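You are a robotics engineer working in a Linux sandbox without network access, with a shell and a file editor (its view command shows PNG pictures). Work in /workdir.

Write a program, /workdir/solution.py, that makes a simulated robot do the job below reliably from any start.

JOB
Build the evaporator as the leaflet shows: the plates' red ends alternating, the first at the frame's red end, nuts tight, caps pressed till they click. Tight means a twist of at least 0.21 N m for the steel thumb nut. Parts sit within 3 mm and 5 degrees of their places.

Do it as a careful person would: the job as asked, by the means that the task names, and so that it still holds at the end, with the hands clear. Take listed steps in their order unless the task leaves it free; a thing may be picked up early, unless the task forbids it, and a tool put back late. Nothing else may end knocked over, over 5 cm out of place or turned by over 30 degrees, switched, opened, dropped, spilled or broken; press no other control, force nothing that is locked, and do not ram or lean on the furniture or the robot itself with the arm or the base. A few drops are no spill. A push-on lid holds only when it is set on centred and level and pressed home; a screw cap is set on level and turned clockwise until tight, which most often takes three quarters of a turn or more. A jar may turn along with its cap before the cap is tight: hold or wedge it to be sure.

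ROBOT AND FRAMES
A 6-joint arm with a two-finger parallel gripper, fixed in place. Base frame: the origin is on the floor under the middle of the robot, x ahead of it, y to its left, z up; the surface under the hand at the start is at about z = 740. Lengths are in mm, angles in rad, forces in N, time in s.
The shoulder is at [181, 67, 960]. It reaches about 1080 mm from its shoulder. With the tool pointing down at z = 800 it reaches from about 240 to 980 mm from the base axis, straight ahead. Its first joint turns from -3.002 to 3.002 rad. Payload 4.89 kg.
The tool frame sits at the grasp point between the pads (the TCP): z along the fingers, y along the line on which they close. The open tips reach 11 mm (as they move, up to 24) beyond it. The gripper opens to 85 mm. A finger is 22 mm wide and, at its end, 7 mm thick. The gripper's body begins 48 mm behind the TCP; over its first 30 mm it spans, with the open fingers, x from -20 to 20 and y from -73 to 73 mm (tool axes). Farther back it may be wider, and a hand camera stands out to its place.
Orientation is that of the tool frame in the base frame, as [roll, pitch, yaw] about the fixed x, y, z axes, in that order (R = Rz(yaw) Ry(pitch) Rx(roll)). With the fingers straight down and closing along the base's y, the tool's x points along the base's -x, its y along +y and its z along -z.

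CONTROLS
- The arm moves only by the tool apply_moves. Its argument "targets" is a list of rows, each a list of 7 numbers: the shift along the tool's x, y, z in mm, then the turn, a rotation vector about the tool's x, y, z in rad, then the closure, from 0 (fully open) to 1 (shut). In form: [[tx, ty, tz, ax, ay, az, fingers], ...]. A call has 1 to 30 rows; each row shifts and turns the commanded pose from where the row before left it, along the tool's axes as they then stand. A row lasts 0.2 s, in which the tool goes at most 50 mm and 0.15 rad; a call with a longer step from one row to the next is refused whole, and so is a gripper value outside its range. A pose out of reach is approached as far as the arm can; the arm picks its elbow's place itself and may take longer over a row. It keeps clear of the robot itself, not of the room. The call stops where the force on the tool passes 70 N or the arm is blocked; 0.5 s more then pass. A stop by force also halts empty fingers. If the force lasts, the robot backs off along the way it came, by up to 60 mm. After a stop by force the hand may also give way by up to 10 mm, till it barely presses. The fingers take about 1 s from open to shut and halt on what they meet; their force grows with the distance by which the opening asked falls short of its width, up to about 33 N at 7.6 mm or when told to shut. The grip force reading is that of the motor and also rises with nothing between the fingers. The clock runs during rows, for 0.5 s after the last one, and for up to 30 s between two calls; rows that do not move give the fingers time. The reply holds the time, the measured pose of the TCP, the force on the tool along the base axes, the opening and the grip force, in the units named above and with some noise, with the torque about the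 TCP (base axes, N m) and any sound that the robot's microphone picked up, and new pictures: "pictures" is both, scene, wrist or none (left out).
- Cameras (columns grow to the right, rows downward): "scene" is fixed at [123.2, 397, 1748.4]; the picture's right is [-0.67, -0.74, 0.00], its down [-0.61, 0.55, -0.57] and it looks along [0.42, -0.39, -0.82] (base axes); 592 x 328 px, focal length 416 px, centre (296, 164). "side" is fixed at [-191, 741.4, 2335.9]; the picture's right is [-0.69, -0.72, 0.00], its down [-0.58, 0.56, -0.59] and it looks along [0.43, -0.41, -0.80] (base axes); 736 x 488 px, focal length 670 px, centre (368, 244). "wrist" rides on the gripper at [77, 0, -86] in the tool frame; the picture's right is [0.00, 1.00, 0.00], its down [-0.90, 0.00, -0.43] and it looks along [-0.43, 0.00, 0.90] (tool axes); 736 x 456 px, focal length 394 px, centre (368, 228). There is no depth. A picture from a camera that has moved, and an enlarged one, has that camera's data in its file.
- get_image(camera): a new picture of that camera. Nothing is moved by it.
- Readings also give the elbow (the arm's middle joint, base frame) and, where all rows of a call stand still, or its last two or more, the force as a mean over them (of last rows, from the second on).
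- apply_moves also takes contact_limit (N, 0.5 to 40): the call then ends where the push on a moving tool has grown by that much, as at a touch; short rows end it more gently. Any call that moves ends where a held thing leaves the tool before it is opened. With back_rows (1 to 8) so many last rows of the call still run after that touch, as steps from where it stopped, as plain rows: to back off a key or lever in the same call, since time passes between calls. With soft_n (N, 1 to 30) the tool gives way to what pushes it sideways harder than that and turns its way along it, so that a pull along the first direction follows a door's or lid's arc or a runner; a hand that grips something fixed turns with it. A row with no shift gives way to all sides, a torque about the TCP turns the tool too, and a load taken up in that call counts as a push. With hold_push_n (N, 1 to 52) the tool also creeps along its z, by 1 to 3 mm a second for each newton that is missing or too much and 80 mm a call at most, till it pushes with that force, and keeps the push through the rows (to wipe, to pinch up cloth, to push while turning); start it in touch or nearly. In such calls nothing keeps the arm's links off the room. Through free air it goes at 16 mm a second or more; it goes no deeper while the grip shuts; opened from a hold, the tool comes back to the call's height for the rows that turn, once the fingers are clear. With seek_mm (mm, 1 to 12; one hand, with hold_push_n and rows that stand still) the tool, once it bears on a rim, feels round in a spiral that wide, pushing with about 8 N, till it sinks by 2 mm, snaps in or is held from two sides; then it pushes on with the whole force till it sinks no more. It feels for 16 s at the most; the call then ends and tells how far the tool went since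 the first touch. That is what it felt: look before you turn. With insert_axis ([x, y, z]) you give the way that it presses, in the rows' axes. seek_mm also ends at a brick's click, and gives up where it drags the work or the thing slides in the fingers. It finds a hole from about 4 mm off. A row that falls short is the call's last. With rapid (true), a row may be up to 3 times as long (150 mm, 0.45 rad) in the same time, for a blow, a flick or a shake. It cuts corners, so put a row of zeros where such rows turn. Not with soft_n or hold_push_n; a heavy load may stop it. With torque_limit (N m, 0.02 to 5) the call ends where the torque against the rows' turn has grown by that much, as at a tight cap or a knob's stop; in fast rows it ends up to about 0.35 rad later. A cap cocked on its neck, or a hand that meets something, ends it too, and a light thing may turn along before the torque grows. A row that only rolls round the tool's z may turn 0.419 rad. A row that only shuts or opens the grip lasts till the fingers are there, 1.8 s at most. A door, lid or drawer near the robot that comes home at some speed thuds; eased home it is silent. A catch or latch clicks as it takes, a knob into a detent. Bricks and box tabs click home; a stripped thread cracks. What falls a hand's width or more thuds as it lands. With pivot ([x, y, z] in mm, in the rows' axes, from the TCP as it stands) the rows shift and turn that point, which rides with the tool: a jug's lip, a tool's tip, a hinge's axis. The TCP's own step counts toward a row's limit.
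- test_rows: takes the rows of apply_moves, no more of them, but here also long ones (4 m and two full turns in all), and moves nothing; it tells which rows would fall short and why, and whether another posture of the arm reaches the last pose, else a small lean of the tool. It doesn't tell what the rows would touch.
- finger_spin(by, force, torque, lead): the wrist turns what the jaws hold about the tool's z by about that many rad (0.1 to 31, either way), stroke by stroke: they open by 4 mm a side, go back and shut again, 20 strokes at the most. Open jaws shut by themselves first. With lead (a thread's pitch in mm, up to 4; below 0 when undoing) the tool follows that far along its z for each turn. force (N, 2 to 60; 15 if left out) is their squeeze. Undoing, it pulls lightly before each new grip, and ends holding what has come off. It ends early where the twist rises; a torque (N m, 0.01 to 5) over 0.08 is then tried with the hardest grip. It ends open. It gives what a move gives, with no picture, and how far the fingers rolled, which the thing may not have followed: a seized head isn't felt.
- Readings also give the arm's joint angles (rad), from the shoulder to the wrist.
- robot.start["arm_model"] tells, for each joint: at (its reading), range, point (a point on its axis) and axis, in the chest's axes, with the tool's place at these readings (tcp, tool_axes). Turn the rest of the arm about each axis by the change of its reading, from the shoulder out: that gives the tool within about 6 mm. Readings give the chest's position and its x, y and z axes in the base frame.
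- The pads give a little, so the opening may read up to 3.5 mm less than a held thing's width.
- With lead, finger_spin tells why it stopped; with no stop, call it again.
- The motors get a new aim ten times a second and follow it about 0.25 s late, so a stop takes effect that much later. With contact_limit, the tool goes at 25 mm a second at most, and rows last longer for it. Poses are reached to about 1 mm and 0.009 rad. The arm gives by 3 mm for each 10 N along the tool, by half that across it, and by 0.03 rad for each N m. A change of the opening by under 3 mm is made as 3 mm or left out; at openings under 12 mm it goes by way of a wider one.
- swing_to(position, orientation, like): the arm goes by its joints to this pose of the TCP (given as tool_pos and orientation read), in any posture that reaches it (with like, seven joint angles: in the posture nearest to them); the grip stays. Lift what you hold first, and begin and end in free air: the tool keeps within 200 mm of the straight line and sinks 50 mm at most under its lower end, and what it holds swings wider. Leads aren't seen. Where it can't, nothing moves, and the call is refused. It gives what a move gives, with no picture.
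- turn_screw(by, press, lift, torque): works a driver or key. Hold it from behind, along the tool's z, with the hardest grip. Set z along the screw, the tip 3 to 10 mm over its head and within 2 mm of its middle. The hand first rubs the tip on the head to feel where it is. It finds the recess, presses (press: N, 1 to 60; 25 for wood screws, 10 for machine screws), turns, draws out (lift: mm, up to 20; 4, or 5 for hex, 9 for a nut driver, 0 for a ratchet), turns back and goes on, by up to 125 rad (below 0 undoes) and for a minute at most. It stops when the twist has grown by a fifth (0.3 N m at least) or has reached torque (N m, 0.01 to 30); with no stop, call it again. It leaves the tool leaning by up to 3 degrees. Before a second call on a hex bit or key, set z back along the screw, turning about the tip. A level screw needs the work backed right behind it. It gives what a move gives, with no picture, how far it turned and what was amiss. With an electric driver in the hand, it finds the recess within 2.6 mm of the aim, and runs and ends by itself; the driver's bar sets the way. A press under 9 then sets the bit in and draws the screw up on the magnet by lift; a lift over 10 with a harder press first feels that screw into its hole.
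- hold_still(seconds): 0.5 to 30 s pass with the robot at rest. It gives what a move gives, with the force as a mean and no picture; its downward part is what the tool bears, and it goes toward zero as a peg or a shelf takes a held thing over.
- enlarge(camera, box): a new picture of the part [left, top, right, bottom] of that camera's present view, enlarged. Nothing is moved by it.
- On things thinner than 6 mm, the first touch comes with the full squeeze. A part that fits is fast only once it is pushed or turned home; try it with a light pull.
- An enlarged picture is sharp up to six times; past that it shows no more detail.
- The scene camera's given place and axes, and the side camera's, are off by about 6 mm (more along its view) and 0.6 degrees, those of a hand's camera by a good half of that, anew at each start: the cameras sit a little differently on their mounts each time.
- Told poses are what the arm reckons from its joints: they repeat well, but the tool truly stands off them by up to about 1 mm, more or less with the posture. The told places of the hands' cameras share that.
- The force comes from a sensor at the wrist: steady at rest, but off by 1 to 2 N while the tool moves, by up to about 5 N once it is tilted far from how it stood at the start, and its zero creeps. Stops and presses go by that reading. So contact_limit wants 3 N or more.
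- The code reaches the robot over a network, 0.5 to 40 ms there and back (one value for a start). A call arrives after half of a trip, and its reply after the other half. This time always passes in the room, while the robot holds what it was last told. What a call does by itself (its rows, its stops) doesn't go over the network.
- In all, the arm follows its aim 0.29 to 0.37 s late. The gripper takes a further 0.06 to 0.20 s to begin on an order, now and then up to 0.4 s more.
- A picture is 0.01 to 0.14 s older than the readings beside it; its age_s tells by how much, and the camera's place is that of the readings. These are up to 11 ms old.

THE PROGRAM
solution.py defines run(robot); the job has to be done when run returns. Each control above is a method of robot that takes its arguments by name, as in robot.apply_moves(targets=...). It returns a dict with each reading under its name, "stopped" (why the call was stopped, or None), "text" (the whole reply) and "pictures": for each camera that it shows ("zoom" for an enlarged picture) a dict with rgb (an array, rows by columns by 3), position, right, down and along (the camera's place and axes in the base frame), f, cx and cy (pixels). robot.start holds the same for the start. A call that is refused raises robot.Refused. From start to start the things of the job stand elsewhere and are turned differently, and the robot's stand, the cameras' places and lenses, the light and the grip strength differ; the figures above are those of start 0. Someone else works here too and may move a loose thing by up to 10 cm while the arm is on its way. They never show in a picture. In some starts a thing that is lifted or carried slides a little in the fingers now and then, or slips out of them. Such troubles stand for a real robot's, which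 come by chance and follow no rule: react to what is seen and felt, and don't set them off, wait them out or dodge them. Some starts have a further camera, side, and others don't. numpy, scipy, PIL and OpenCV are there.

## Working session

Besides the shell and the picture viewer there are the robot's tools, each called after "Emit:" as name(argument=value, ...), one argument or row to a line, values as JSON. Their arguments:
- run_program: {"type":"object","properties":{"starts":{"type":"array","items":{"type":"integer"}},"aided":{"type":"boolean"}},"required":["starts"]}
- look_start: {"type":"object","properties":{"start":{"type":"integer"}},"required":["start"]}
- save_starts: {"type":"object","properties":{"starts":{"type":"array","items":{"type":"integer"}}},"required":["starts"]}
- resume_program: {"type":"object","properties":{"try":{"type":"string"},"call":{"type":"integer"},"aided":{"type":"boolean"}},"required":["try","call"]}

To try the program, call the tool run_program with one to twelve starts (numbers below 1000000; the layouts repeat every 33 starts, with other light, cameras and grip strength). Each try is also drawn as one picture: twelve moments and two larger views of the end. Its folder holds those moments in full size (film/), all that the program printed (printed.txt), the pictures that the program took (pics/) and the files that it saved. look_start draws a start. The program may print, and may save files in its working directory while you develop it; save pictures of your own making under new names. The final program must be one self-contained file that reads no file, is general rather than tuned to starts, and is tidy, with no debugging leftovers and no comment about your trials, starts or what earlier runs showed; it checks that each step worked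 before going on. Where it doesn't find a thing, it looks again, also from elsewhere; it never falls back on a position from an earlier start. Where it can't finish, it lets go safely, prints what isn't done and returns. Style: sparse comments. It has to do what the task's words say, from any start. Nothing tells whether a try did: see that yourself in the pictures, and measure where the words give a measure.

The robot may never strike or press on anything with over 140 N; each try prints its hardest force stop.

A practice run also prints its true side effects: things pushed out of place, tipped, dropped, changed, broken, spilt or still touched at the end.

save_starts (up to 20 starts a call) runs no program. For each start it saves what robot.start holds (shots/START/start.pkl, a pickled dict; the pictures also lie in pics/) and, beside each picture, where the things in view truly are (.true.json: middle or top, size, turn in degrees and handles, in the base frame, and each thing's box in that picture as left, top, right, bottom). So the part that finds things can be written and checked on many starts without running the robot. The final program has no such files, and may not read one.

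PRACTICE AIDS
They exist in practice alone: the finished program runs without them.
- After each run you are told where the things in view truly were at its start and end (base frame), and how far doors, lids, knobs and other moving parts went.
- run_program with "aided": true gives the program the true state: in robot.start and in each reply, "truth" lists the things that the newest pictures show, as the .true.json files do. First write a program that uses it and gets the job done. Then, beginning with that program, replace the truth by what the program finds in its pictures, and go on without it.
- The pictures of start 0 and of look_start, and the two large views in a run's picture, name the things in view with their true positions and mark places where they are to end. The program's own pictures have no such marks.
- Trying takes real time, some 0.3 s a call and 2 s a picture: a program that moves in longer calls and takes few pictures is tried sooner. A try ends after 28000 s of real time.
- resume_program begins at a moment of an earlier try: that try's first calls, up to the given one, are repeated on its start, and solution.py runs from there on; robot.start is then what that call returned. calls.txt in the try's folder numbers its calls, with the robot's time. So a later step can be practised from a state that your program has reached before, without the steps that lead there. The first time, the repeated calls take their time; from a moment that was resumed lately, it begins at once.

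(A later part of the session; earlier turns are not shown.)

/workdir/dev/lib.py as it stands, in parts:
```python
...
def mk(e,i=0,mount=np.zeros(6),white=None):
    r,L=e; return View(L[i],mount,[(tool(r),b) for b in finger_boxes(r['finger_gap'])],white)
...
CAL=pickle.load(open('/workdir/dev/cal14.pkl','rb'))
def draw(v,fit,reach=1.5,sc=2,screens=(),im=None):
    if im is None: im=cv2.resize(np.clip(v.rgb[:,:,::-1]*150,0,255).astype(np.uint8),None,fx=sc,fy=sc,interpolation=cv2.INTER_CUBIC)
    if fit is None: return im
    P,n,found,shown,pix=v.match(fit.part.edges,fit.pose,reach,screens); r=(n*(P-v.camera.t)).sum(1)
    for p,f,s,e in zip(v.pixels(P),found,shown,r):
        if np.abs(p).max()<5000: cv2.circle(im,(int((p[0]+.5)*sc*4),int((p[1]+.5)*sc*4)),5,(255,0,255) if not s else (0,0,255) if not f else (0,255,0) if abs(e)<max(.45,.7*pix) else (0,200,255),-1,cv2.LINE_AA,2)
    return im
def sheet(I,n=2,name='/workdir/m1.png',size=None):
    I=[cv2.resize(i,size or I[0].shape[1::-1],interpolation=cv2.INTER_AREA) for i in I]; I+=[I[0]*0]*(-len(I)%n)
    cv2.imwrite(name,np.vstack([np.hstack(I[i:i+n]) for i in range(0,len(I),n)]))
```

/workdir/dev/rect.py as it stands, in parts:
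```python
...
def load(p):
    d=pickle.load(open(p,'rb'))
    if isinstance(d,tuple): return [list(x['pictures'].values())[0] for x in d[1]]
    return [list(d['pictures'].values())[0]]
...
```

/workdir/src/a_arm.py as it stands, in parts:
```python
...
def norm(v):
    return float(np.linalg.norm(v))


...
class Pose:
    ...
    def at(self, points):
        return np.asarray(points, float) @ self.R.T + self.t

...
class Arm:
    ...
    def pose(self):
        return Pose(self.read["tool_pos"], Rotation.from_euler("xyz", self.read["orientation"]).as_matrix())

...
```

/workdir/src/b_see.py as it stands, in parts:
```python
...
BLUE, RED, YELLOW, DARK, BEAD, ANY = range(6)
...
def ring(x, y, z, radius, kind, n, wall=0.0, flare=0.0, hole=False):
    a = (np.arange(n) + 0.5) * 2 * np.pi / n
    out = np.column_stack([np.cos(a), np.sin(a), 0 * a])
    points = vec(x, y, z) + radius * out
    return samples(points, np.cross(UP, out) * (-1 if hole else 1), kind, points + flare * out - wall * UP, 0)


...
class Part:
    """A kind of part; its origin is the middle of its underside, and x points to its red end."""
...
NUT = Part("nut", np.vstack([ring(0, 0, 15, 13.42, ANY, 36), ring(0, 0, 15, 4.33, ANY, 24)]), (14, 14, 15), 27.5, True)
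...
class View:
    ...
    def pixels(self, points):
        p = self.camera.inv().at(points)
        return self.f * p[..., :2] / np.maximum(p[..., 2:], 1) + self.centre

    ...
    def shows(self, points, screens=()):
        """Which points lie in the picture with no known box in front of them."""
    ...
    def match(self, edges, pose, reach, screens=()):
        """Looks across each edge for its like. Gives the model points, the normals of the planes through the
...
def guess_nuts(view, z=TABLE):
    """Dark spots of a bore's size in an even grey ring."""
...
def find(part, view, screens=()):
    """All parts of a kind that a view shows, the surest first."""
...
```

```bash
cd /workdir && cat src/b_see.py
```

```text
# ---------------------------------------------------------------- the parts' edges

BLUE, RED, YELLOW, DARK, BEAD, ANY = range(6)
LEAST_STEP = vec(0.12, 0.12, 0.12, 0.12, 0.15, 0.05)


def samples(points, tangents, kind, low, fillet):
    """Rows of: point, the point that counts instead where its wall faces the camera (NaN: none), tangent, fillet, kind."""
    return np.column_stack([points, low, tangents, np.tile([fillet, kind], (len(points), 1))])


def line(a, b, z, kind, n, wall=0.0, fillet=0.0):
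    """An edge that has its colour on the left."""
    a, b = vec(*a, z), vec(*b, z)
    points = a + np.outer((np.arange(n) + 0.5) / n, b - a)
    return samples(points, np.tile(unit(b - a), (n, 1)), kind, points - wall * UP, fillet)


def ring(x, y, z, radius, kind, n, wall=0.0, flare=0.0, hole=False):
    a = (np.arange(n) + 0.5) * 2 * np.pi / n
    out = np.column_stack([np.cos(a), np.sin(a), 0 * a])
    points = vec(x, y, z) + radius * out
    return samples(points, np.cross(UP, out) * (-1 if hole else 1), kind, points + flare * out - wall * UP, 0)


def box(low, high):
    return vec(*low), vec(*high)


STUDS = [(-33, -46), (33, 46), (33, -46), (-33, 46)]
PORTS = [(69, -13.5), (69, 13.5), (-69, -13.5), (-69, 13.5)]
RACK, BED, STUD_TOP, PLATE_PITCH, PLATES = 14.0, 24.0, 81.0, 4.0, 8
COVER_TOP, PORT_TOP = 6.0, 32.0


def frame_edges():
    rim = dict(wall=7.6, fillet=1.5)
    return np.vstack([line((-114, -58), (100, -58), 12.9, BLUE, 50, **rim),
                      line((100, 58), (-114, 58), 12.9, BLUE, 50, **rim),
                      line((-118.1, 56), (-118.1, -56), 12.9, BLUE, 56, **rim),
                      line((118.3, -56), (118.3, 56), 12.9, RED, 36, **rim),
                      line((103.75, -56), (103.75, -32), 14.4, BLUE, 10), line((103.75, 32), (103.75, 56), 14.4, BLUE, 10)]
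                     + [ring(x, y, STUD_TOP, 3.15, ANY, 20, wall=np.nan) for x, y in STUDS])


def plate_edges():
    edges = [line((-76, -25.2), (76, -25.2), 3, BEAD, 40), line((50, 25.1), (-50, 25.1), 3, BEAD, 28),
             line((83.5, 26), (83.5, 8), 3.7, RED, 8), line((83.5, -8), (83.5, -26), 3.7, RED, 8),
             line((100, 8), (100, 21), 3.7, RED, 6, wall=3), line((100, -21), (100, -8), 3.7, RED, 6, wall=3)]
    for s in (-1, 1):
        edges += [line((s * 80.9, -21), (s * 80.9, -7), 3, BEAD, 8), line((s * 55.1, 22), (s * 62.9, 2), 3, BEAD, 8),
                  line((s * 67, -1.4), (s * 77, -2.6), 3, BEAD, 5), ring(s * 68.9, 13.4, 3, 9.77, BEAD, 24)]
    return np.vstack(edges)


def cover_edges():
    corners = [(-105, -57), (105, -57), (105, 57), (-105, 57)]
    return np.vstack([line(a, b, COVER_TOP, BLUE, int(norm(vec(*a) - b) / 4), wall=np.nan)
                      for a, b in zip(corners, corners[1:] + corners)]
                     + [ring(x, y, PORT_TOP, 5.5, DARK, 24) for x, y in PORTS])


class Part:
    """A kind of part; its origin is the middle of its underside, and x points to its red end."""

    def __init__(self, name, edges, half, width, round_=False):
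        self.name, self.edges, self.width, self.round = name, edges, width, round_
        self.box = box((-half[0], -half[1], 0), half)
        self.height = half[2]


FRAME = Part("frame", frame_edges(), (120, 60, 14), 120)
PLATE = Part("channel plate", plate_edges(), (100, 28, 4), 56)
COVER = Part("pressure plate", cover_edges(), (105, 57, 6), 12)
NUT = Part("nut", np.vstack([ring(0, 0, 15, 13.42, ANY, 36), ring(0, 0, 15, 4.33, ANY, 24)]), (14, 14, 15), 27.5, True)
CAP = Part("cap", ring(0, 0, 17.5, 10.85, YELLOW, 48, wall=17, flare=0.4), (11, 11, 18), 21.6, True)


def finger_boxes(gap):
    y, z = gap / 2, tip_reach(gap)
    one = [((-12, y - 0.5, z - 40), (12, y + 8.5, z + 0.5)), ((-15, y + 2, z - 80), (15, y + 19, z - 8)),
           ((-21, y - 8, -60), (21, y + 26, z - 42)), ((-15, y, -70), (15, 75, z - 52))]
    return [box(lo, hi) for lo, hi in one] + [box((lo[0], -hi[1], lo[2]), (hi[0], -lo[1], hi[2])) for lo, hi in one]


# ---------------------------------------------------------------- pictures

class View:
    def __init__(self, picture, mount, screens, white=None):
        self.f, self.centre = picture["f"], vec(picture["cx"] - 0.5, picture["cy"] - 0.5)
        self.told = Pose(picture["position"], np.array([picture["right"], picture["down"], picture["along"]], float).T)
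        self.remount(mount)
        self.screens = screens
        rgb = picture["rgb"].astype(np.float32)
        light = rgb.mean(2)
        grey = rgb[(np.ptp(rgb, axis=2) < 0.3 * light) & (light > 80)]
        self.white = white if white is not None else np.median(grey, 0) if len(grey) > 2000 else vec(170, 170, 170)
        self.rgb = rgb / (self.white * 150 / self.white.mean()).astype(np.float32)
        r, g, b = cv2.split(self.rgb)
        dark = -np.log((r + g + b) / 3 + 0.15)
        self.layers = [b - r, r - g, g - b, dark, dark, np.log(self.rgb + 0.15)]

    def remount(self, mount):
        self.camera = self.told @ Pose(mount[:3], rotv(mount[3:]))

    def pixels(self, points):
        p = self.camera.inv().at(points)
        return self.f * p[..., :2] / np.maximum(p[..., 2:], 1) + self.centre

    def rays(self, uv):
        uv = np.asarray(uv, float)
        return np.concatenate([(uv - self.centre) / self.f, np.ones(uv.shape[:-1] + (1,))], -1) @ self.camera.R.T

    def on_level(self, uv, z):
        d = self.rays(uv)
        return self.camera.t + d * (z - self.camera.t[2]) / np.minimum(d[..., 2:], -0.05)

    def inside(self, uv):
        h, w = self.rgb.shape[:2]
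        return ((uv > 1) & (uv < [w - 2, h - 2])).all(-1)

    def shows(self, points, screens=()):
        """Which points lie in the picture with no known box in front of them."""
        points = np.atleast_2d(points)
        seen = self.inside(self.pixels(points))
        for pose, (low, high) in [*self.screens, *screens]:
            local = pose.inv()
            eye = local.at(self.camera.t)
            way = local.at(points) - eye + 1e-9
            a, b = (low - eye) / way, (high - eye) / way
            seen &= np.maximum(np.minimum(a, b).max(1), 0) > np.minimum(np.maximum(a, b).min(1), 1)
        return seen

    def match(self, edges, pose, reach, screens=()):
        """Looks across each edge for its like. Gives the model points, the normals of the planes through the
        camera and the edges found, which were found, which should show, and a pixel's size."""
        eye = self.camera.t
        P, T, kind = pose.at(edges[:, :3]), edges[:, 6:9] @ pose.R.T, edges[:, 10].astype(int)
        facing = (np.cross(T, pose.R[:, 2]) * (eye - P)).sum(1) > 0
        usable = ~facing | np.isfinite(edges[:, 5])
        P = np.where((facing & usable)[:, None], pose.at(edges[:, 3:6]), P)
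        out = unit(np.cross(T, eye - P))
        P = P + out * edges[:, 9:10]
        pixel = float(np.median(np.linalg.norm(P - eye, axis=1))) / self.f
        step, blur = pixel / 2, max(0.9 * pixel, reach / 8)
        k = int((reach + 3 * max(blur, 1)) / step)
        s = np.arange(-k, k + 1) * step
        uv = self.pixels(P[:, None] + out[:, None] * s[:, None]).astype(np.float32)
        shown = usable & self.inside(uv).all(1) & self.shows(P + out, screens) & self.shows(P - out, screens)
        score = np.zeros(uv.shape[:2])
        for c in np.unique(kind):
            i = kind == c
            cut = cv2.remap(self.layers[c], uv[i, :, 0], uv[i, :, 1], cv2.INTER_LINEAR).astype(float)
            if c == BEAD:
                sigma = max(blur, 0.9) / step
                score[i] = -2 * sigma ** 2 * gaussian_filter1d(cut, sigma, axis=1, order=2, mode="nearest")
            else:
                slope = -2.5 * blur / step * gaussian_filter1d(cut, blur / step, axis=1, order=1, mode="nearest")
                score[i] = np.sqrt((slope ** 2).mean(2)) if c == ANY else slope
        rows = np.arange(len(P))
        peak = np.zeros(score.shape, bool)
        peak[:, 1:-1] = (score[:, 1:-1] >= score[:, :-2]) & (score[:, 1:-1] > score[:, 2:])
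        peak &= (np.abs(s) <= reach) & (score > LEAST_STEP[kind, None])
        j = np.argmax(np.where(peak, score * (1 - 0.4 * (s / reach) ** 2), -1), 1).clip(1, 2 * k - 1)
        a, b, c = score[rows, j - 1], score[rows, j], score[rows, j + 1]
        offset = s[j] + step * np.clip(0.5 * (a - c) / np.minimum(a - 2 * b + c, -1e-9), -1, 1)
        normal = unit(np.cross(T, eye - P - out * offset[:, None]))
        return P, normal, shown & peak.any(1), shown, pixel


def solve(J, miss, scale, hold, held=0.0):
    """A robust least-squares step; `hold` ties each unknown to where it was at first, `held` ago."""
    x = np.zeros(J.shape[1])
    for spread in (4, 2, 1, 1):
        w = 1 / (1 + ((miss + J @ x) / (spread * scale)) ** 2)
        x = -np.linalg.solve(J.T @ (J * w[:, None]) + np.diag(hold ** 2), J.T @ (w * miss) + hold ** 2 * held)
    return x


def pose_terms(pose, P, normal):
    local = normal @ pose.R
    return np.hstack([local, np.cross(pose.inv().at(P), local)])


FIXED = 1e5
LEVEL = vec(0.02, 0.02, FIXED, FIXED, FIXED, 1)
RAISED = vec(0.02, 0.02, 0.05, FIXED, FIXED, 1)
TILTED = vec(0.02, 0.02, 0.05, 2, 2, 1)
ROUND = vec(0.02, 0.02, FIXED, FIXED, FIXED, FIXED)
WIDE, NEAR = (9, 6, 4, 2.5, 1.5, 1.2), (4, 2.5, 1.5, 1.2)


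class Fit:
    """A part's pose fitted to the edges in some views, and the share of its visible edges that agree."""

    def __init__(self, part, pose, views, hold, reaches=WIDE, screens=()):
        moved = np.zeros(6)
        for reach in reaches:
            J, miss, shown, pixel = [], [], 0, 0
            for view in views:
                pixel = norm(pose.t - view.camera.t) / view.f
                P, normal, found, visible, pixel = view.match(part.edges, pose, max(reach, 1.6 * pixel), screens)
                J.append(pose_terms(pose, P[found], normal[found]))
                miss.append((normal * (P - view.camera.t)).sum(1)[found])
                shown += visible.sum()
            J, miss = np.vstack(J), np.concatenate(miss)
            x = solve(J, miss, max(reach / 5, pixel / 3), hold, moved)
            pose, moved = pose @ Pose(x[:3], rotv(x[3:])), moved + x
        agree = np.abs(miss + J @ x) < max(0.45, 0.7 * pixel)
        self.part, self.pose, self.pixel = part, pose, pixel
        self.count, self.share = int(agree.sum()), agree.sum() / max(shown, 1)
        self.firmness = float(np.linalg.eigvalsh(J[agree, :2].T @ J[agree, :2])[0])

    def good(self, share=0.6, firmness=5.0):
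        return self.share >= share and self.firmness >= firmness


def calibrate(views, things):
    """The hand camera's true place on its mount, from several views of parts that lie flat on the table."""
    mount, poses = np.zeros(6), [pose for _, pose in things]
    hold = np.concatenate([[0.3, 0.3, 0.3, 60, 60, 60]] + [LEVEL] * len(things))
    for reach in (7, 5, 3, 2, 1.5, 1.2):
        rows, miss = [], []
        for view in views:
            for i, (part, _) in enumerate(things):
                P, normal, found, _, _ = view.match(part.edges, poses[i], reach)
                P, normal = P[found], normal[found]
                J = np.zeros((len(P), len(hold)))
                J[:, :6], J[:, 6 * i + 6:6 * i + 12] = -pose_terms(view.camera, P, normal), pose_terms(poses[i], P, normal)
                rows.append(J)
                miss.append((normal * (P - view.camera.t)).sum(1))
        x = solve(np.vstack(rows), np.concatenate(miss), reach / 4, hold, np.r_[mount, np.zeros(len(hold) - 6)])
        mount = mount + x[:6]
        poses = [pose @ Pose(d[:3], rotv(d[3:])) for pose, d in zip(poses, x[6:].reshape(-1, 6))]
        for view in views:
            view.remount(mount)
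    return mount, poses


# ---------------------------------------------------------------- finding parts

def patches(view, colour, z):
    """Patches of a colour, laid on the level z: middle, length, width, and the heading of the long side."""
    r, g, b = cv2.split(cv2.GaussianBlur(view.rgb, (0, 0), 0.7))
    mask = {RED: (r > 1.45 * g) & (r - g > 0.15), BLUE: (b > 1.4 * r) & (b - r > 0.12) & (b > 1.1 * g),
            YELLOW: (g > 1.7 * b) & (g - b > 0.2) & (g > 0.72 * r)}[colour]
    for contour in cv2.findContours(mask.astype(np.uint8), cv2.RETR_EXTERNAL, cv2.CHAIN_APPROX_NONE)[0]:
        if len(contour) >= 12:
            points = view.on_level(contour[:, 0], z)[:, :2].astype(np.float32)
            middle, (length, width), angle = cv2.minAreaRect(points)
            yield vec(*middle, z), max(length, width), min(length, width), np.radians(angle + 90 * (width > length))


def guess_frames(view):
    for middle, length, width, heading in patches(view, RED, TABLE + 12):
        if 50 < length < 135 and width < 34:
            for side in (-1, 1):
                for slide in [0] if length > 110 else [length / 2 - 60, 60 - length / 2]:
                    yield flat(*middle[:2], TABLE, heading + side * np.pi / 2) @ Pose([-112, slide, 0])


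def guess_plates(view):
    for z in (TABLE + RACK, TABLE):
        tabs = [p[0] for p in patches(view, RED, z + 3.7) if 13 < p[1] < 30 and p[2] > 8]
        for a in tabs:
            for b in tabs:
                if 29 < norm(a - b) < 39:
                    yield flat(*(a + b)[:2] / 2, z, np.arctan2(*(a - b)[1::-1]) + np.pi / 2) @ Pose([-91.5, 0, 0])


def guess_covers(view):
    for middle, length, width, heading in patches(view, BLUE, TABLE + COVER_TOP):
        if 150 < length < 235 and 90 < width < 135:
            for slide in [0] if length > 200 else [length / 2 - 105, 105 - length / 2]:
                yield flat(*middle[:2], TABLE, heading) @ Pose([slide, 0, 0])


def guess_caps(view):
    for middle, length, width, _ in patches(view, YELLOW, TABLE + 9):
        if 17 < width < 32 and length < 48:
            yield flat(*middle[:2], TABLE)


def guess_nuts(view, z=TABLE):
    """Dark spots of a bore's size in an even grey ring."""
    h, w = view.rgb.shape[:2]
    corners = view.on_level([[0, 0], [w, 0], [0, h], [w, h]], z)[:, :2]
    low = np.maximum(corners.min(0), view.camera.t[:2] - 550)
    high = np.minimum(corners.max(0), view.camera.t[:2] + 550)
    x, y = np.meshgrid(np.arange(low[0], high[0]), np.arange(low[1], high[1]))
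    uv = view.pixels(np.dstack([x, y, np.full(x.shape, z + NUT.height)])).astype(np.float32)
    dark, tint = (cv2.remap(layer, uv[..., 0], uv[..., 1], cv2.INTER_LINEAR)
                  for layer in (view.layers[DARK], np.abs(view.layers[BLUE])))
    radius = np.hypot(*np.mgrid[-12:13, -12:13])

    def mean(image, inner, outer):
        kernel = ((radius >= inner) & (radius <= outer)).astype(np.float32)
        return cv2.filter2D(image, -1, kernel / kernel.sum())

    around = mean(dark, 6.5, 11)
    uneven = np.sqrt(np.maximum(mean(dark ** 2, 6.5, 11) - around ** 2, 0))
    score = (mean(dark, 0, 3.3) - around - 1.5 * uneven) * view.inside(uv) * (mean(tint, 6.5, 11) < 0.15)
    rows, cols = np.nonzero((score > 0.08) & (score == cv2.dilate(score, np.ones((15, 15), np.uint8))))
    for i in np.argsort(-score[rows, cols])[:14]:
        yield flat(x[rows[i], cols[i]], y[rows[i], cols[i]], z)


def find(part, view, screens=()):
    """All parts of a kind that a view shows, the surest first."""
    guess = {FRAME: guess_frames, PLATE: guess_plates, COVER: guess_covers, NUT: guess_nuts, CAP: guess_caps}[part]
    fits = []
    for pose in guess(view):
        if part.round:
            fit = Fit(part, pose, [view], ROUND, NEAR if part is CAP else NEAR[1:], screens)
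        else:
            fit = Fit(part, pose, [view], LEVEL, WIDE, screens)
        if not part.round and fit.good(0.2):
            fit = Fit(part, fit.pose, [view], RAISED if part is PLATE else TILTED, NEAR, screens)
        if fit.good() and fit.count > 0.33 * len(part.edges):
            fits.append(fit)
    kept = []
    for fit in sorted(fits, key=lambda f: -f.count):
        if all(norm((fit.pose.t - other.pose.t)[:2]) > 15 for other in kept):
            kept.append(fit)
    return kept
```

```bash
cd /workdir && cat dev/lib.py dev/dbg.py dev/e12.py dev/t5.py
```

```text
import sys,pickle,glob,time,os
for _f in sorted(glob.glob('/workdir/src/*.py')): exec(compile(open(_f).read(),_f,'exec'))
np.set_printoptions(precision=2,suppress=True,linewidth=200,legacy='1.25')
def tool(r): return Pose(r['tool_pos'],Rotation.from_euler('xyz',r['orientation']).as_matrix())
def mk(e,i=0,mount=np.zeros(6),white=None):
    r,L=e; return View(L[i],mount,[(tool(r),b) for b in finger_boxes(r['finger_gap'])],white)
NAMES={FRAME:'frame',PLATE:'channel',COVER:'pressure',NUT:'nut',CAP:'cap'}
CAL=pickle.load(open('/workdir/dev/cal14.pkl','rb'))
def draw(v,fit,reach=1.5,sc=2,screens=(),im=None):
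    if im is None: im=cv2.resize(np.clip(v.rgb[:,:,::-1]*150,0,255).astype(np.uint8),None,fx=sc,fy=sc,interpolation=cv2.INTER_CUBIC)
    if fit is None: return im
    P,n,found,shown,pix=v.match(fit.part.edges,fit.pose,reach,screens); r=(n*(P-v.camera.t)).sum(1)
    for p,f,s,e in zip(v.pixels(P),found,shown,r):
        if np.abs(p).max()<5000: cv2.circle(im,(int((p[0]+.5)*sc*4),int((p[1]+.5)*sc*4)),5,(255,0,255) if not s else (0,0,255) if not f else (0,255,0) if abs(e)<max(.45,.7*pix) else (0,200,255),-1,cv2.LINE_AA,2)
    return im
def sheet(I,n=2,name='/workdir/m1.png',size=None):
    I=[cv2.resize(i,size or I[0].shape[1::-1],interpolation=cv2.INTER_AREA) for i in I]; I+=[I[0]*0]*(-len(I)%n)
    cv2.imwrite(name,np.vstack([np.hstack(I[i:i+n]) for i in range(0,len(I),n)]))
import time, pickle
def show(a,tag=''):
    r=a.read
    print(tag,'t',r['time_s'],r['tool_pos'],r['orientation'],'F',r['force'],'T',r['wrist_torque'],'gap',r['finger_gap'],r['finger_force'],'q6',r['joint angles'][6],(r['stopped'] or '')[:150],{k:v for k,v in r.items() if not k.startswith('stopped') and k not in ('time_s','tool_pos','orientation','force','wrist_torque','finger_gap','finger_force','stopped','text','pictures','truth','chest position','chest axes','elbow','arm_model','joint angles',"joints allow a turn about the tool's z of")})
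def snap(a,name,boxes=(),cam='wrist'):
    r=a.robot.get_image(camera=cam); L=[r]
    for b in boxes: L.append(a.robot.enlarge(camera=cam,box=[int(v) for v in b]))
    pickle.dump((a.read,L),open(name+'.pkl','wb'))
    return r
def truth(robot,tag):
    r=robot.get_image(camera='scene')
    T=r.get('truth') or []
    if isinstance(T,dict): T=T.get('things',T)
    print(tag,[(t['name'][:10],t['centre'],t['yaw']) for t in T if 'nut' in t['name'] or 'press' in t['name'] or 'frame' in t['name']])
def run(robot):
    a=Arm(robot); out={}; T={}
    def shot(name,zoom=None):
        r=robot.get_image(camera='wrist')
        L=[r['pictures']['wrist']]
        t=r.get('truth') or []
        if isinstance(t,dict): t=t.get('things',t)
        for x in t: T[(x['name'],tuple(x['centre']))]=x
        if zoom is not None:
            p=L[0]; Y=np.array([p['right'],p['down'],p['along']])@(zoom-p['position']); u=p['f']*Y[0]/Y[2]+p['cx']; v=p['f']*Y[1]/Y[2]+p['cy']
            L.append(robot.enlarge(camera='wrist',box=[int(u-92),int(v-57),int(u-92)+184,int(v-57)+114])['pictures']['zoom'])
        out[name]=(a.read,L)
    p=robot.start['pictures']['scene']; C=np.array(p['position']); d=np.array(p['along'])
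    c=C+d*(TABLE-C[2])/d[2]; b=a.bearing(c)
    def polar(r,az,z): return vec(a.base[0]+r*np.cos(az),a.base[1]+r*np.sin(az),z)
    a.move(Pose([*a.aim.t[:2],1060],a.aim.R))
    for i,(r,az) in enumerate([(460,-.6),(460,0),(460,.6),(700,.6),(700,.2),(700,-.2),(700,-.6)]):
        ok=a.move(Pose(polar(r,b+az,1060),down(b+az))); shot(f's{i}')
        if not ok: show(a,'short')
    F=[np.array(x['centre']) for x in T.values() if 'frame' in x['name']][0]
    fy=np.radians([x['yaw'] for x in T.values() if 'frame' in x['name']][0])
    bf=a.bearing(F); rf=norm((F-a.base)[:2])
    for i,az in enumerate((-.11,.11)):
        ok=a.move(Pose(polar(rf-60,bf+az,1040),down(bf-az,0.45))); shot(f'l{i}')
        if not ok: show(a,'short')
    for i,(yaw,back,z) in enumerate([(0,110,960),(1.57,40,930),(1.57,0,860),(0,0,860),(-1.57,0,860),(-1.57,40,930)]):
        R=down(bf+yaw)
        ok=a.move(Pose([*(F+R[:,0]*back*(1 if yaw==0 else 0)-unit((F-a.base)*[1,1,0])*(back if yaw else 0))[:2],z],R),gap=70); shot(f'c{i}')
        if not ok: show(a,'short')
    a.move(Pose([*a.aim.t[:2],930],down(bf)))
    for key,n in (('channel',2),('nut',2),('cap',1)):
        L=sorted([x for x in T.values() if key in x['name']],key=lambda x:norm((np.array(x['centre'])-a.base)[:2]))
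        for i,x in enumerate(L[:n]):
            P=np.array(x['centre'])
            if key=='channel':
                y=np.radians(x['yaw']); R=down(y)
            else: R=down(a.bearing(P))
            a.move(Pose([*P[:2],880],R),gap=70 if key=='channel' else 44); shot(f'{key}{i}',None if key=='channel' else P)
    out['truth']=list(T.values()); out['start']={k:v for k,v in robot.start.items() if k!='pictures'}
    pickle.dump(out,open('data.pkl','wb'))
from lib import *
I=[]
for s,k in ((2,'nut0'),(2,'nut1'),(4,'nut1'),(9,'nut0'),(9,'nut1'),(16,'nut1')):
    f=f'runs/014_start{s}/data.pkl'; d=pickle.load(open(f,'rb')); v=mk(d[k],0,CAL[f]); p=tool(d[k][0]).t
    G=[g for g in guess_nuts(v)]; g=min(G,key=lambda g:norm((g.t-p)[:2]))
    ft=Fit(NUT,g,[v],ROUND,NEAR[1:]); print(s,k,len(G),(g.t-p)[:2],ft.share,ft.count,ft.firmness)
    I.append(draw(v,ft,sc=4)[440:1040,1072:1872])
sheet(I,3,size=(520,390))
```

View /workdir/start0/pics/000_side.png

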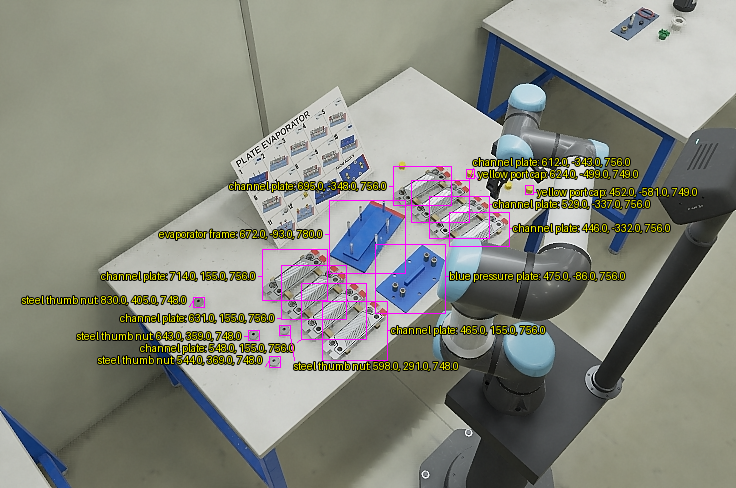

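```bash
cd /workdir && cat dev/t2.py dev/t3.py dev/t4.py; cat dev/e9.py dev/e11.py | head -150
```

```text
exec(open('dev/t1.py').read().split("if __name__")[0])
np.set_printoptions(precision=2,suppress=True,linewidth=200)
CAL={}
for f in sorted(glob.glob('runs/014_*/data.pkl')):
    d=pickle.load(open(f,'rb')); t0=time.time()
    V={k:mk(e) for k,e in d.items() if k not in('truth','start')}
    n=[[len(find(p,V[k])) for k in ('s1','s4','s5','c0')] for p in (FRAME,COVER)]
    th=[]
    for p in (FRAME,COVER):
        L=[x for k in ('c0','s1','s4','s5') for x in find(p,V[k])]
        if L: th.append((p,flat(*L[0].pose.t[:2],TABLE,L[0].pose.yaw)))
    views=[V['c%d'%i] for i in range(6)]
    m,poses=calibrate(views,th); CAL[f]=m
    T=[[t for t in d['truth'] if NAMES[p] in t['name']][0] for p,_ in th]
    print(f[9:17],n,m[:3],np.degrees(m[3:]),[((po.t-t['centre'])[:2].round(1).tolist(),round(np.degrees(wrap(2*(po.yaw-np.radians(t['yaw'])))/2),1)) for po,t in zip(poses,T)])
    print('     ',' '.join('%.2f(%.1f,%.1f)'%(x.share,*(x.pose.t-poses[0].t)[:2]) for x in [Fit(FRAME,poses[0],[v],LEVEL,NEAR) for v in views]))
    m2,_=calibrate([mk(d[k]) for k in('c0','c2','c3','c4')],th[:1])
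    print('      frame only 4 views diff',(m2-m)[:3],np.degrees(m2-m)[3:])
pickle.dump(CAL,open('dev/cal14.pkl','wb'))
exec(open('dev/t1.py').read().split("if __name__")[0])
np.set_printoptions(precision=2,suppress=True,linewidth=200)
CAL=pickle.load(open('dev/cal14.pkl','rb'))
def draw(v,fit,reach=1.5,sc=2,screens=()):
    im=cv2.resize(np.clip(v.rgb[:,:,::-1]*150,0,255).astype(np.uint8),None,fx=sc,fy=sc,interpolation=cv2.INTER_CUBIC)
    P,n,found,shown,pix=v.match(fit.part.edges,fit.pose,reach,screens); r=(n*(P-v.camera.t)).sum(1)
    for p,f,s,e in zip(v.pixels(P),found,shown,r):
        cv2.circle(im,(int((p[0]+.5)*sc*4),int((p[1]+.5)*sc*4)),6,(255,0,255) if not s else (0,0,255) if not f else (0,255,0) if abs(e)<max(.45,.7*pix) else (0,200,255),-1,cv2.LINE_AA,2)
    return im
if __name__=='__main__':
  G={}
  for f in sorted(CAL):
    d=pickle.load(open(f,'rb'))
    V={k:mk(e,0,CAL[f]) for k,e in d.items() if k not in('truth','start')}
    for part,groups in ((FRAME,[50,50,40,30,30,64]),(COVER,[50,50,30,30,96])):
        L=[x for k in('c0','s1','s4','s5') for x in find(part,V[k])]
        views=[V['c%d'%i] for i in range(6)]
        ft=Fit(part,flat(*L[0].pose.t[:2],TABLE,L[0].pose.yaw),views,LEVEL)
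        gi=np.repeat(range(len(groups)),groups)
        for v in views:
            P,n,found,shown,pix=v.match(part.edges,ft.pose,1.5); r=-(n*(P-v.camera.t)).sum(1)
            T=part.edges[:,6:9]@ft.pose.R.T; w=unit(v.camera.t-P); face=(np.cross(T,UP)*w).sum(1)
            for g,a,ff,s,e in zip(gi,face,found,shown,r):
                if s: G.setdefault((part.name,g,int(np.digitize(a,[-.5,-.2,0,.2,.5]))),[]).append(e if ff else np.nan)
  for k in sorted(G):
    a=np.array(G[k]); print(k[0],k[1],k[2],len(a),'found %.2f med %.2f mad %.2f'%(np.isfinite(a).mean(),np.nanmedian(a),np.nanmedian(np.abs(a-np.nanmedian(a)))))
  ft=find(FRAME,V['c0'])[0]
  cv2.imwrite('m1.png',np.vstack([draw(V[k],Fit(FRAME,ft.pose,[V[k]],TILTED)) for k in('c3','c4')]))
from lib import *
G={}
for f in sorted(CAL):
    d=pickle.load(open(f,'rb')); out=f[9:17]
    for k,part,groups in (('nut0',NUT,[36,24]),('nut1',NUT,[36,24]),('cap0',CAP,[48]),('channel0',PLATE,[40,28,16,12,45,45]),('channel1',PLATE,[40,28,16,12,45,45])):
        v=mk(d[k],0,CAL[f]); L=find(part,v); p=tool(d[k][0]).t
        L=sorted(L,key=lambda x:norm((x.pose.t-p)[:2]))
        if not L: out+=' MISSING'; continue
        ft=L[0]; out+=' | %s %.2f %s'%(len(L),ft.share,(ft.pose.t-p*[1,1,0]).round(1))
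        if part.round:
            v=mk(d[k],1,CAL[f],v.white); f2=Fit(part,ft.pose,[v],ROUND,NEAR[1:]); out+=' z%.2f'%norm(f2.pose.t-ft.pose.t); ft=f2
        gi=np.repeat(range(len(groups)),groups)
        P,n,found,shown,pix=v.match(part.edges,ft.pose,1.2); r=-(n*(P-v.camera.t)).sum(1)
        T=part.edges[:,6:9]@ft.pose.R.T; w=unit(v.camera.t-P); face=(np.cross(T,UP)*w).sum(1)
        for g,a,ff,s,e in zip(gi,face,found,shown,r):
            if s: G.setdefault((part.name,g,int(np.digitize(a,[-.2,0,.2])) if part.round else 0),[]).append(e if ff else np.nan)
    print(out)
for k in sorted(G):
    a=np.array(G[k]); print(k[0],k[1],k[2],len(a),'found %.2f med %.2f mad %.2f'%(np.isfinite(a).mean(),np.nanmedian(a),np.nanmedian(np.abs(a-np.nanmedian(a)))))
def stroke(a,S,z,ang,limit,rate=0.38):
    t=time.time()
    a.move(a.rolled(vec(S[0],S[1],z),-UP,-ang/2),gap=36)
    a.settle(a.rolled(vec(S[0],S[1],z),-UP,-ang/2))
    a.closure=1.0
    n=int(round(ang/rate)); q=a.read['joint angles'][6]
    a.grip(0)
    ok=a.rows([[0,0,0,0,0,ang/n,1]]*n,torque_limit=limit)
    show(a,'stroke %.2f (%.1fs)'%(a.read['joint angles'][6]-q,time.time()-t))
    a.aim=a.pose
    a.grip(36)
    return ok
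def run(robot):
    a=Arm(robot)
    F=flat(672.39,-93.12,0,np.radians(-74.92))
    a.move(a.aim.shifted([0,0,60]),step=25)
    studs=[(-33,-46),(33,46),(33,-46),(-33,46)]
    x,y=830,405
    R=down(0.3)
    a.move(Pose([x,y,880],R),gap=47); show(a,'far')
    print(a.roll(a.pose),a.reaches(a.pose),norm(a.forearm_end(a.pose)-a.base))
    snap(a,'hand_scene',cam='scene'); 
    a.move(Pose([x,y,790],R)); a.settle(Pose([x,y,743+tip_reach(27)],R))
    a.grip(0); show(a,'grip')
    a.move(Pose([x,y,880],R),step=25)
    S=F.at([*studs[3],0])
    a.move(a.rolled(S+[0,0,880],-UP,-1.9))
    a.settle(a.rolled(S+[0,0,821+6+tip_reach(27)],-UP,-1.9))
    a.move(a.rolled(S+[0,0,830],-UP,-1.9),step=3,contact_limit=5); show(a,'down')
    z=a.pose.t[2]
    for i in range(7):
        stroke(a,S,z,3.8,0.15); z-=0.76
    truth(robot,'nut4')
    for k,(s,z,n) in enumerate([(studs[1],830,2),(studs[2],830,2),(studs[0],828.5,1),(studs[1],828.5,1),(studs[2],828.5,1),(studs[3],828.5,1)]+[(s,828.3,3) for s in studs]*2):
        a.move(a.aim.shifted([0,0,35]),step=25)
        S=F.at([*s,0])
        a.move(a.rolled(S+[0,0,863],-UP,-1.9 if k<2 else -1.0),gap=40)
        for i in range(n):
            if not stroke(a,S,z,3.8 if k<2 else 2.0,0.15 if k<2 else 0.3,0.38 if k<2 else 0.1): break
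        truth(robot,'after %s'%(s,))
    a.move(a.aim.shifted([0,0,60]),step=25)
    snap(a,'end')
def caps(robot,tag):
    r=robot.get_image(camera='wrist')
    T=r.get('truth') or []
    if isinstance(T,dict): T=T.get('things',T)
    print(tag,[(t['name'][:10],t['centre'],t['yaw']) for t in T if 'cap' in t['name']])
def run(robot):
    a=Arm(robot)
    F=flat(672.39,-93.12,0,np.radians(-74.92))
    R=down(0.26); x,y=624,-499
    a.move(Pose([x,y,880],R),gap=42); show(a); caps(robot,'hover'); snap(a,'hover')
    a.move(Pose([x,y,790],R)); a.settle(Pose([x,y,749+tip_reach(21)],R)); show(a); snap(a,'low')
    a.grip(0); show(a); a.move(Pose([x,y,880],R),step=25); show(a); caps(robot,'lift'); snap(a,'lift')
    S=F.at([69,13.5,0])
    a.move(Pose(S+[0,0,880],R)); show(a); caps(robot,'there'); snap(a,'there')
    for k,roll in enumerate([0,1.57,-1.57]):
        a.move(a.rolled(vec(600,300,900),-UP,roll))
        for cam in ('scene','side'):
            p=robot.get_image(camera=cam)['pictures'][cam]
            Y=np.array([p['right'],p['down'],p['along']])@(vec(600,300,980)-p['position']); u=p['f']*Y[0]/Y[2]+p['cx']; v=p['f']*Y[1]/Y[2]+p['cy']
            snap(a,f'hand{k}{cam}',[(u-75,v-48,u+75,v+48)],cam=cam)
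    S=F.at([-33,-46,0])
    a.move(a.rolled(S+[0,0,900],-UP,-1.5),gap=38)
    for k in range(2):
        a.settle(a.rolled(S+[0,0,828],-UP,-1.5),gap=38)
        a.grip(0); T=[]
        for i in range(15):
            a.rows([[0,0,0,0,0,0.1,1]]*2); T.append(a.read['wrist_torque'][2])
        print(T,a.sounds); truth(robot,'strip')
        a.aim=a.pose; a.grip(38)
```

```bash
cd /workdir && python - <<'E'
import re
s=open('src/b_see.py').read()
s=s.replace("self.layers = [b - r, r - g, g - b, dark, dark, np.log(self.rgb + 0.15)]","self.layers = [b - r, r - g, g - b, -(r + g + b) / 3, dark, np.log(self.rgb + 0.15)]")
s=s.replace("for layer in (view.layers[DARK], np.abs(view.layers[BLUE]))","for layer in (view.layers[BEAD], np.abs(view.layers[BLUE]))")
s=s.replace('NUT = Part("nut", np.vstack([ring(0, 0, 15, 13.42, ANY, 36), ring(0, 0, 15, 4.33, ANY, 24)]), (14, 14, 15), 27.5, True)','NUT = Part("nut", ring(0, 0, 15, 4.3, DARK, 32), (14, 14, 15), 27.5, True)')
open('src/b_see.py','w').write(s)
E
cat > dev/t6.py <<'E'
from lib import *
for f in sorted(CAL):
    d=pickle.load(open(f,'rb')); out=f[9:17]
    T=[np.array(t['centre']) for t in d['truth'] if 'nut' in t['name']]
    print(out,[mk(d[k]).white.round().tolist() for k in ('s3','s4','s6','c3','nut0')])
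    W=mk(d['s3']).white
    for k in ('nut0','nut1','s3','s4','s2','s5','s6'):
        v=mk(d[k],0,CAL[f],W); L=find(NUT,v)
        o=''
        for ft in L:
            e=min(norm((ft.pose.t-t)[:2]) for t in T)
            P,n,found,shown,pix=v.match(NUT.edges,ft.pose,1.5); r=-(n*(P-v.camera.t)).sum(1)
            o+=' [%s %.2f r%.2f]'%('%.1f'%e if e<6 else 'FALSE',ft.share,np.median(r[found]))
        vis=sum(v.shows(t+[0,0,7])[0] for t in T)
        print('   ',k,vis,o)
E
PYTHONPATH=dev python dev/t6.py
```

```text
Traceback (most recent call last):
  File "/workdir/dev/t6.py", line 1, in <module>
    from lib import *
  File "/workdir/dev/lib.py", line 2, in <module>
    for _f in sorted(glob.glob('/workdir/src/*.py')): exec(compile(open(_f).read(),_f,'exec'))
                                                      ~~~~^^^^^^^^^^^^^^^^^^^^^^^^^^^^^^^^^^^^
  File "/workdir/src/a_arm.py", line 2, in <module>
    import cv2
ModuleNotFoundError: No module named 'cv2'
```

```bash
cd /workdir && echo $PYTHONPATH; python dev/t6.py
```

```text
start1/d [[192.0, 198.0, 195.0], [193.0, 200.0, 198.0], [178.0, 183.0, 182.0], [194.0, 200.0, 200.0], [160.0, 167.0, 164.0]]
    nut0 1  [1.1 1.00 r-0.01]
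    nut1 3  [1.5 1.00 r-0.02] [1.0 1.00 r-0.01] [1.2 1.00 r0.02]
    s3 3  [2.1 1.00 r-0.16] [1.7 1.00 r-0.10] [2.1 1.00 r-0.12] [FALSE 0.94 r0.08] [FALSE 0.81 r0.29] [FALSE 0.78 r-0.35] [FALSE 0.75 r0.40]
    s4 1  [FALSE 0.91 r0.39] [FALSE 0.88 r0.17] [2.8 1.00 r0.02] [FALSE 0.69 r-0.10] [FALSE 0.62 r0.29]
    s2 4  [3.0 1.00 r-0.07] [2.5 1.00 r-0.14] [2.5 1.00 r-0.11] [2.4 1.00 r0.03] [FALSE 0.75 r0.30] [FALSE 0.66 r0.70]
    s5 0  [FALSE 0.91 r0.21] [FALSE 0.88 r0.18]
    s6 0  [FALSE 0.91 r0.16]
start11/ [[150.0, 152.0, 146.0], [163.0, 165.0, 160.0], [180.0, 182.0, 177.0], [152.0, 154.0, 149.0], [153.0, 155.0, 149.0]]
    nut0 3  [0.6 1.00 r-0.05] [0.5 1.00 r-0.06]
    nut1 2  [0.4 1.00 r-0.18] [0.5 1.00 r-0.08]
    s3 4  [1.5 1.00 r-0.39] [1.2 1.00 r-0.25] [0.3 1.00 r-0.28] [0.5 1.00 r-0.30] [FALSE 0.75 r0.07] [FALSE 0.72 r-0.10] [FALSE 0.69 r0.10]
    s4 2  [1.3 1.00 r-0.41] [0.5 1.00 r-0.40] [FALSE 0.91 r0.67] [FALSE 0.88 r0.50] [FALSE 0.84 r0.65]
    s2 3  [0.8 1.00 r-0.38] [0.3 1.00 r-0.40] [0.6 1.00 r-0.15] [FALSE 0.88 r0.02] [FALSE 0.75 r0.21] [FALSE 0.72 r0.29]
    s5 0  [FALSE 0.62 r0.15] [FALSE 0.62 r0.06]
    s6 0  [FALSE 0.75 r0.25] [FALSE 0.69 r0.24]
start12/ [[163.0, 163.0, 156.0], [179.0, 179.0, 172.0], [157.0, 156.0, 147.0], [168.0, 167.0, 160.0], [161.0, 161.0, 153.0]]
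    nut0 2  [1.3 1.00 r-0.05] [1.2 1.00 r-0.02]
    nut1 3  [1.2 1.00 r-0.05] [1.2 1.00 r0.00] [1.5 1.00 r-0.06]
    s3 4  [1.9 1.00 r-0.25] [1.3 1.00 r-0.16] [1.2 1.00 r-0.09] [1.6 0.91 r-0.16]
    s4 3  [1.0 1.00 r-0.27] [0.7 1.00 r-0.18] [0.7 1.00 r-0.09] [FALSE 0.91 r0.33] [FALSE 0.81 r0.23] [FALSE 0.78 r0.14]
    s2 3  [1.9 1.00 r-0.23] [1.5 1.00 r-0.07] [1.2 1.00 r-0.13] [FALSE 0.97 r0.13] [FALSE 0.88 r0.32] [FALSE 0.75 r0.47] [FALSE 0.62 r0.51]
    s5 0 
    s6 0  [FALSE 0.81 r0.05] [FALSE 0.69 r0.22] [FALSE 0.62 r0.22] [FALSE 0.62 r0.03]
start16/ [[153.0, 150.0, 137.0], [180.0, 176.0, 162.0], [192.0, 188.0, 175.0], [169.0, 165.0, 151.0], [169.0, 165.0, 149.0]]
    nut0 4  [0.4 1.00 r-0.08] [0.2 1.00 r-0.03] [0.4 1.00 r-0.02] [0.4 1.00 r-0.05]
    nut1 3  [0.4 1.00 r-0.09] [0.2 1.00 r-0.06] [0.5 0.81 r-0.06]
    s3 4  [2.0 1.00 r-0.28] [1.9 1.00 r-0.15] [1.5 1.00 r-0.17] [1.2 0.84 r-0.11] [FALSE 0.62 r0.25] [FALSE 0.62 r0.19]
    s4 4  [1.8 1.00 r-0.27] [1.6 1.00 r-0.26] [1.1 1.00 r-0.04] [1.4 1.00 r-0.10] [FALSE 0.72 r0.14] [FALSE 0.72 r0.50] [FALSE 0.72 r0.38] [FALSE 0.69 r0.36]
    s2 4  [1.5 1.00 r-0.43] [1.8 1.00 r-0.24] [1.9 1.00 r-0.30] [1.1 1.00 r-0.32] [FALSE 1.00 r-0.11] [FALSE 1.00 r-0.23] [FALSE 0.91 r0.10]
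    s5 0  [FALSE 0.69 r0.04] [FALSE 0.62 r0.03] [FALSE 0.62 r0.08]
    s6 0 
start19/ [[215.0, 217.0, 205.0], [218.0, 221.0, 218.0], [185.0, 188.0, 182.0], [204.0, 207.0, 203.0], [219.0, 221.0, 206.0]]
    nut0 4  [1.2 1.00 r-0.18] [3.1 1.00 r-0.15] [3.1 1.00 r-0.12] [1.9 1.00 r-0.09]
    nut1 2  [1.7 1.00 r-0.11] [1.4 1.00 r-0.17]
    s3 4  [1.7 1.00 r-0.36] [1.4 1.00 r-0.37] [1.9 1.00 r-0.31] [2.4 1.00 r-0.23] [FALSE 0.72 r0.03]
    s4 3  [2.0 1.00 r-0.42] [1.7 1.00 r-0.33] [2.7 1.00 r-0.33] [FALSE 0.75 r-0.17]
    s2 4  [1.0 1.00 r-0.51] [2.4 1.00 r-0.31] [2.6 1.00 r-0.29] [1.5 1.00 r-0.29]
    s5 0  [FALSE 0.72 r0.21] [FALSE 0.72 r-0.43]
    s6 0 
start2/d [[181.0, 172.0, 158.0], [181.0, 173.0, 159.0], [181.0, 172.0, 149.0], [166.0, 158.0, 143.0], [174.0, 165.0, 151.0]]
    nut0 3  [0.3 1.00 r-0.25] [0.3 1.00 r-0.16] [0.2 1.00 r-0.25]
    nut1 2  [0.3 1.00 r-0.29] [0.4 1.00 r-0.28]
    s3 4  [0.6 1.00 r-0.56] [0.4 1.00 r-0.60] [0.6 1.00 r-0.57] [0.5 0.88 r-0.63] [FALSE 0.88 r0.06]
    s4 2  [0.6 1.00 r-0.46] [0.5 1.00 r-0.47] [FALSE 0.66 r0.17]
    s2 4  [0.4 1.00 r-0.65] [0.5 1.00 r-0.58] [0.3 1.00 r-0.59] [0.8 1.00 r-0.41]
    s5 0  [FALSE 1.00 r0.29] [FALSE 0.66 r0.10]
    s6 0  [FALSE 0.62 r0.37] [FALSE 0.71 r0.31]
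start20/ [[155.0, 149.0, 135.0], [155.0, 148.0, 136.0], [153.0, 147.0, 134.0], [148.0, 141.0, 131.0], [162.0, 156.0, 143.0]]
    nut0 3  [0.3 1.00 r-0.06] [0.4 1.00 r-0.10] [0.5 1.00 r-0.04]
    nut1 3  [0.5 1.00 r-0.05] [0.2 1.00 r-0.04] [0.3 1.00 r-0.05]
    s3 4  [0.5 1.00 r-0.25] [0.3 1.00 r-0.22] [1.0 1.00 r-0.18] [0.3 1.00 r-0.12] [FALSE 0.97 r0.01] [FALSE 0.78 r0.16]
    s4 3  [0.5 1.00 r-0.21] [0.4 1.00 r-0.20] [0.9 1.00 r-0.18] [FALSE 0.88 r0.53] [FALSE 0.72 r0.73]
    s2 4  [0.7 1.00 r-0.23] [0.6 1.00 r-0.21] [0.2 1.00 r-0.24] [1.0 1.00 r-0.24]
    s5 0 
    s6 0  [FALSE 0.62 r-0.09]
start26/ [[148.0, 144.0, 140.0], [170.0, 165.0, 160.0], [170.0, 164.0, 159.0], [149.0, 144.0, 138.0], [159.0, 154.0, 148.0]]
    nut0 2  [0.9 1.00 r-0.06] [1.2 1.00 r-0.02]
    nut1 3  [1.0 1.00 r-0.11] [1.0 1.00 r-0.09] [1.3 1.00 r-0.06]
    s3 4  [0.6 1.00 r-0.20] [0.8 1.00 r-0.22] [1.3 1.00 r-0.05] [1.0 1.00 r-0.06] [FALSE 0.66 r0.17]
    s4 3  [0.7 1.00 r-0.32] [0.5 1.00 r-0.36] [0.6 1.00 r-0.30] [FALSE 0.66 r0.21] [FALSE 0.62 r0.34]
    s2 4  [1.6 1.00 r-0.20] [0.6 1.00 r-0.22] [1.1 1.00 r-0.27] [FALSE 0.75 r0.12] [FALSE 0.75 r0.30] [FALSE 0.62 r0.19] [FALSE 0.62 r0.30]
    s5 0  [FALSE 0.81 r0.12]
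    s6 0 
start3/d [[155.0, 161.0, 161.0], [166.0, 171.0, 171.0], [172.0, 177.0, 177.0], [162.0, 168.0, 167.0], [167.0, 173.0, 172.0]]
    nut0 3  [0.7 1.00 r-0.15] [0.8 1.00 r-0.08] [0.5 1.00 r-0.05]
    nut1 3  [0.5 1.00 r-0.18] [0.4 1.00 r-0.20] [0.6 1.00 r-0.07]
    s3 3  [0.4 1.00 r-0.12] [0.2 0.97 r-0.20] [0.5 0.94 r-0.24] [FALSE 0.62 r0.37]
    s4 4  [0.9 1.00 r-0.28] [1.0 1.00 r-0.28] [0.5 1.00 r-0.44] [0.8 1.00 r-0.38] [FALSE 0.97 r0.62] [FALSE 0.88 r0.27] [FALSE 0.84 r0.67]
    s2 3  [0.7 1.00 r-0.33] [0.7 1.00 r-0.36] [1.0 1.00 r-0.46] [FALSE 0.78 r0.09] [FALSE 0.62 r0.21]
    s5 0  [FALSE 0.88 r0.17] [FALSE 0.81 r0.16]
    s6 0  [FALSE 0.72 r0.14]
start32/ [[152.0, 151.0, 143.0], [174.0, 171.0, 163.0], [183.0, 180.0, 174.0], [192.0, 190.0, 181.0], [151.0, 150.0, 139.0]]
    nut0 2  [0.2 1.00 r-0.21] [0.3 1.00 r-0.11]
    nut1 3  [0.1 1.00 r-0.23] [1.8 1.00 r-0.35] [0.3 1.00 r-0.18]
    s3 4  [0.7 1.00 r-0.48] [2.1 1.00 r-0.72] [0.5 1.00 r-0.47] [FALSE 0.75 r0.05] [FALSE 0.75 r0.04] [FALSE 0.69 r-0.01] [1.7 0.66 r-0.80]
    s4 4  [0.9 1.00 r-0.21] [0.6 1.00 r-0.28] [1.2 0.91 r-0.51] [FALSE 0.91 r0.26] [FALSE 0.88 r0.02] [FALSE 0.84 r0.44]
    s2 3  [1.5 1.00 r-0.56] [2.4 1.00 r-0.19] [1.6 1.00 r-0.57] [FALSE 0.94 r0.16] [FALSE 0.91 r0.37] [FALSE 0.84 r0.16] [FALSE 0.84 r0.33]
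    s5 0  [FALSE 0.75 r-0.22] [FALSE 0.72 r-0.08] [FALSE 0.69 r0.31] [FALSE 0.69 r0.34]
    s6 0  [FALSE 0.84 r0.47] [FALSE 0.66 r0.31]
start4/d [[161.0, 153.0, 139.0], [152.0, 145.0, 132.0], [172.0, 165.0, 153.0], [159.0, 151.0, 139.0], [161.0, 153.0, 140.0]]
    nut0 2  [1.2 1.00 r-0.25] [0.9 1.00 r-0.20] [FALSE 0.62 r-0.14]
    nut1 3  [2.1 1.00 r-0.30] [1.3 1.00 r-0.19] [1.6 1.00 r-0.09]
    s3 4  [1.1 1.00 r-0.45] [1.6 1.00 r-0.43] [2.4 1.00 r-0.63] [2.0 0.97 r-0.54]
    s4 3  [1.6 1.00 r-0.51] [2.1 1.00 r-0.49] [1.8 1.00 r-0.41] [FALSE 0.81 r-0.58] [FALSE 0.81 r-0.64] [FALSE 1.00 r-0.05]
    s2 4  [2.0 1.00 r-0.57] [1.7 1.00 r-0.52] [1.2 1.00 r-0.50] [2.5 1.00 r-0.20] [FALSE 0.69 r0.33] [FALSE 0.62 r0.27]
    s5 0  [FALSE 0.69 r-0.08]
    s6 0 
start9/d [[177.0, 176.0, 157.0], [186.0, 186.0, 173.0], [176.0, 176.0, 161.0], [172.0, 172.0, 158.0], [170.0, 169.0, 155.0]]
    nut0 3  [0.6 1.00 r-0.27] [0.5 1.00 r-0.30] [0.3 1.00 r-0.25]
    nut1 4  [0.5 1.00 r-0.24] [0.5 1.00 r-0.24]
    s3 4  [0.5 1.00 r-0.64] [0.5 1.00 r-0.56]
    s4 2  [FALSE 0.91 r-0.14] [0.8 0.69 r-0.61] [FALSE 0.66 r0.18]
    s2 4  [1.5 1.00 r-0.59] [1.5 1.00 r-0.52] [1.4 1.00 r-0.50] [1.6 1.00 r-0.50]
    s5 0  [FALSE 0.62 r0.20]
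    s6 0  [FALSE 0.62 r0.33]
```

```bash
cd /workdir && cat > dev/t7.py <<'E'
from lib import *
I=[]
for s,k in ((9,'nut1'),(9,'s3'),(11,'nut0'),(4,'s4')):
    f=f'runs/014_start{s}/data.pkl'; d=pickle.load(open(f,'rb')); v=mk(d[k],0,CAL[f],mk(d['s3']).white)
    im=draw(v,None)
    for g in guess_nuts(v):
        cv2.circle(im,tuple(int(x) for x in (v.pixels(g.at([0,0,15]))+.5)*2),22,(255,0,0),1)
    for ft in find(NUT,v): draw(v,ft,im=im)
    I.append(im)
sheet(I,2,size=(900,558))
E
python dev/t7.py
```

```text
(no output)
```

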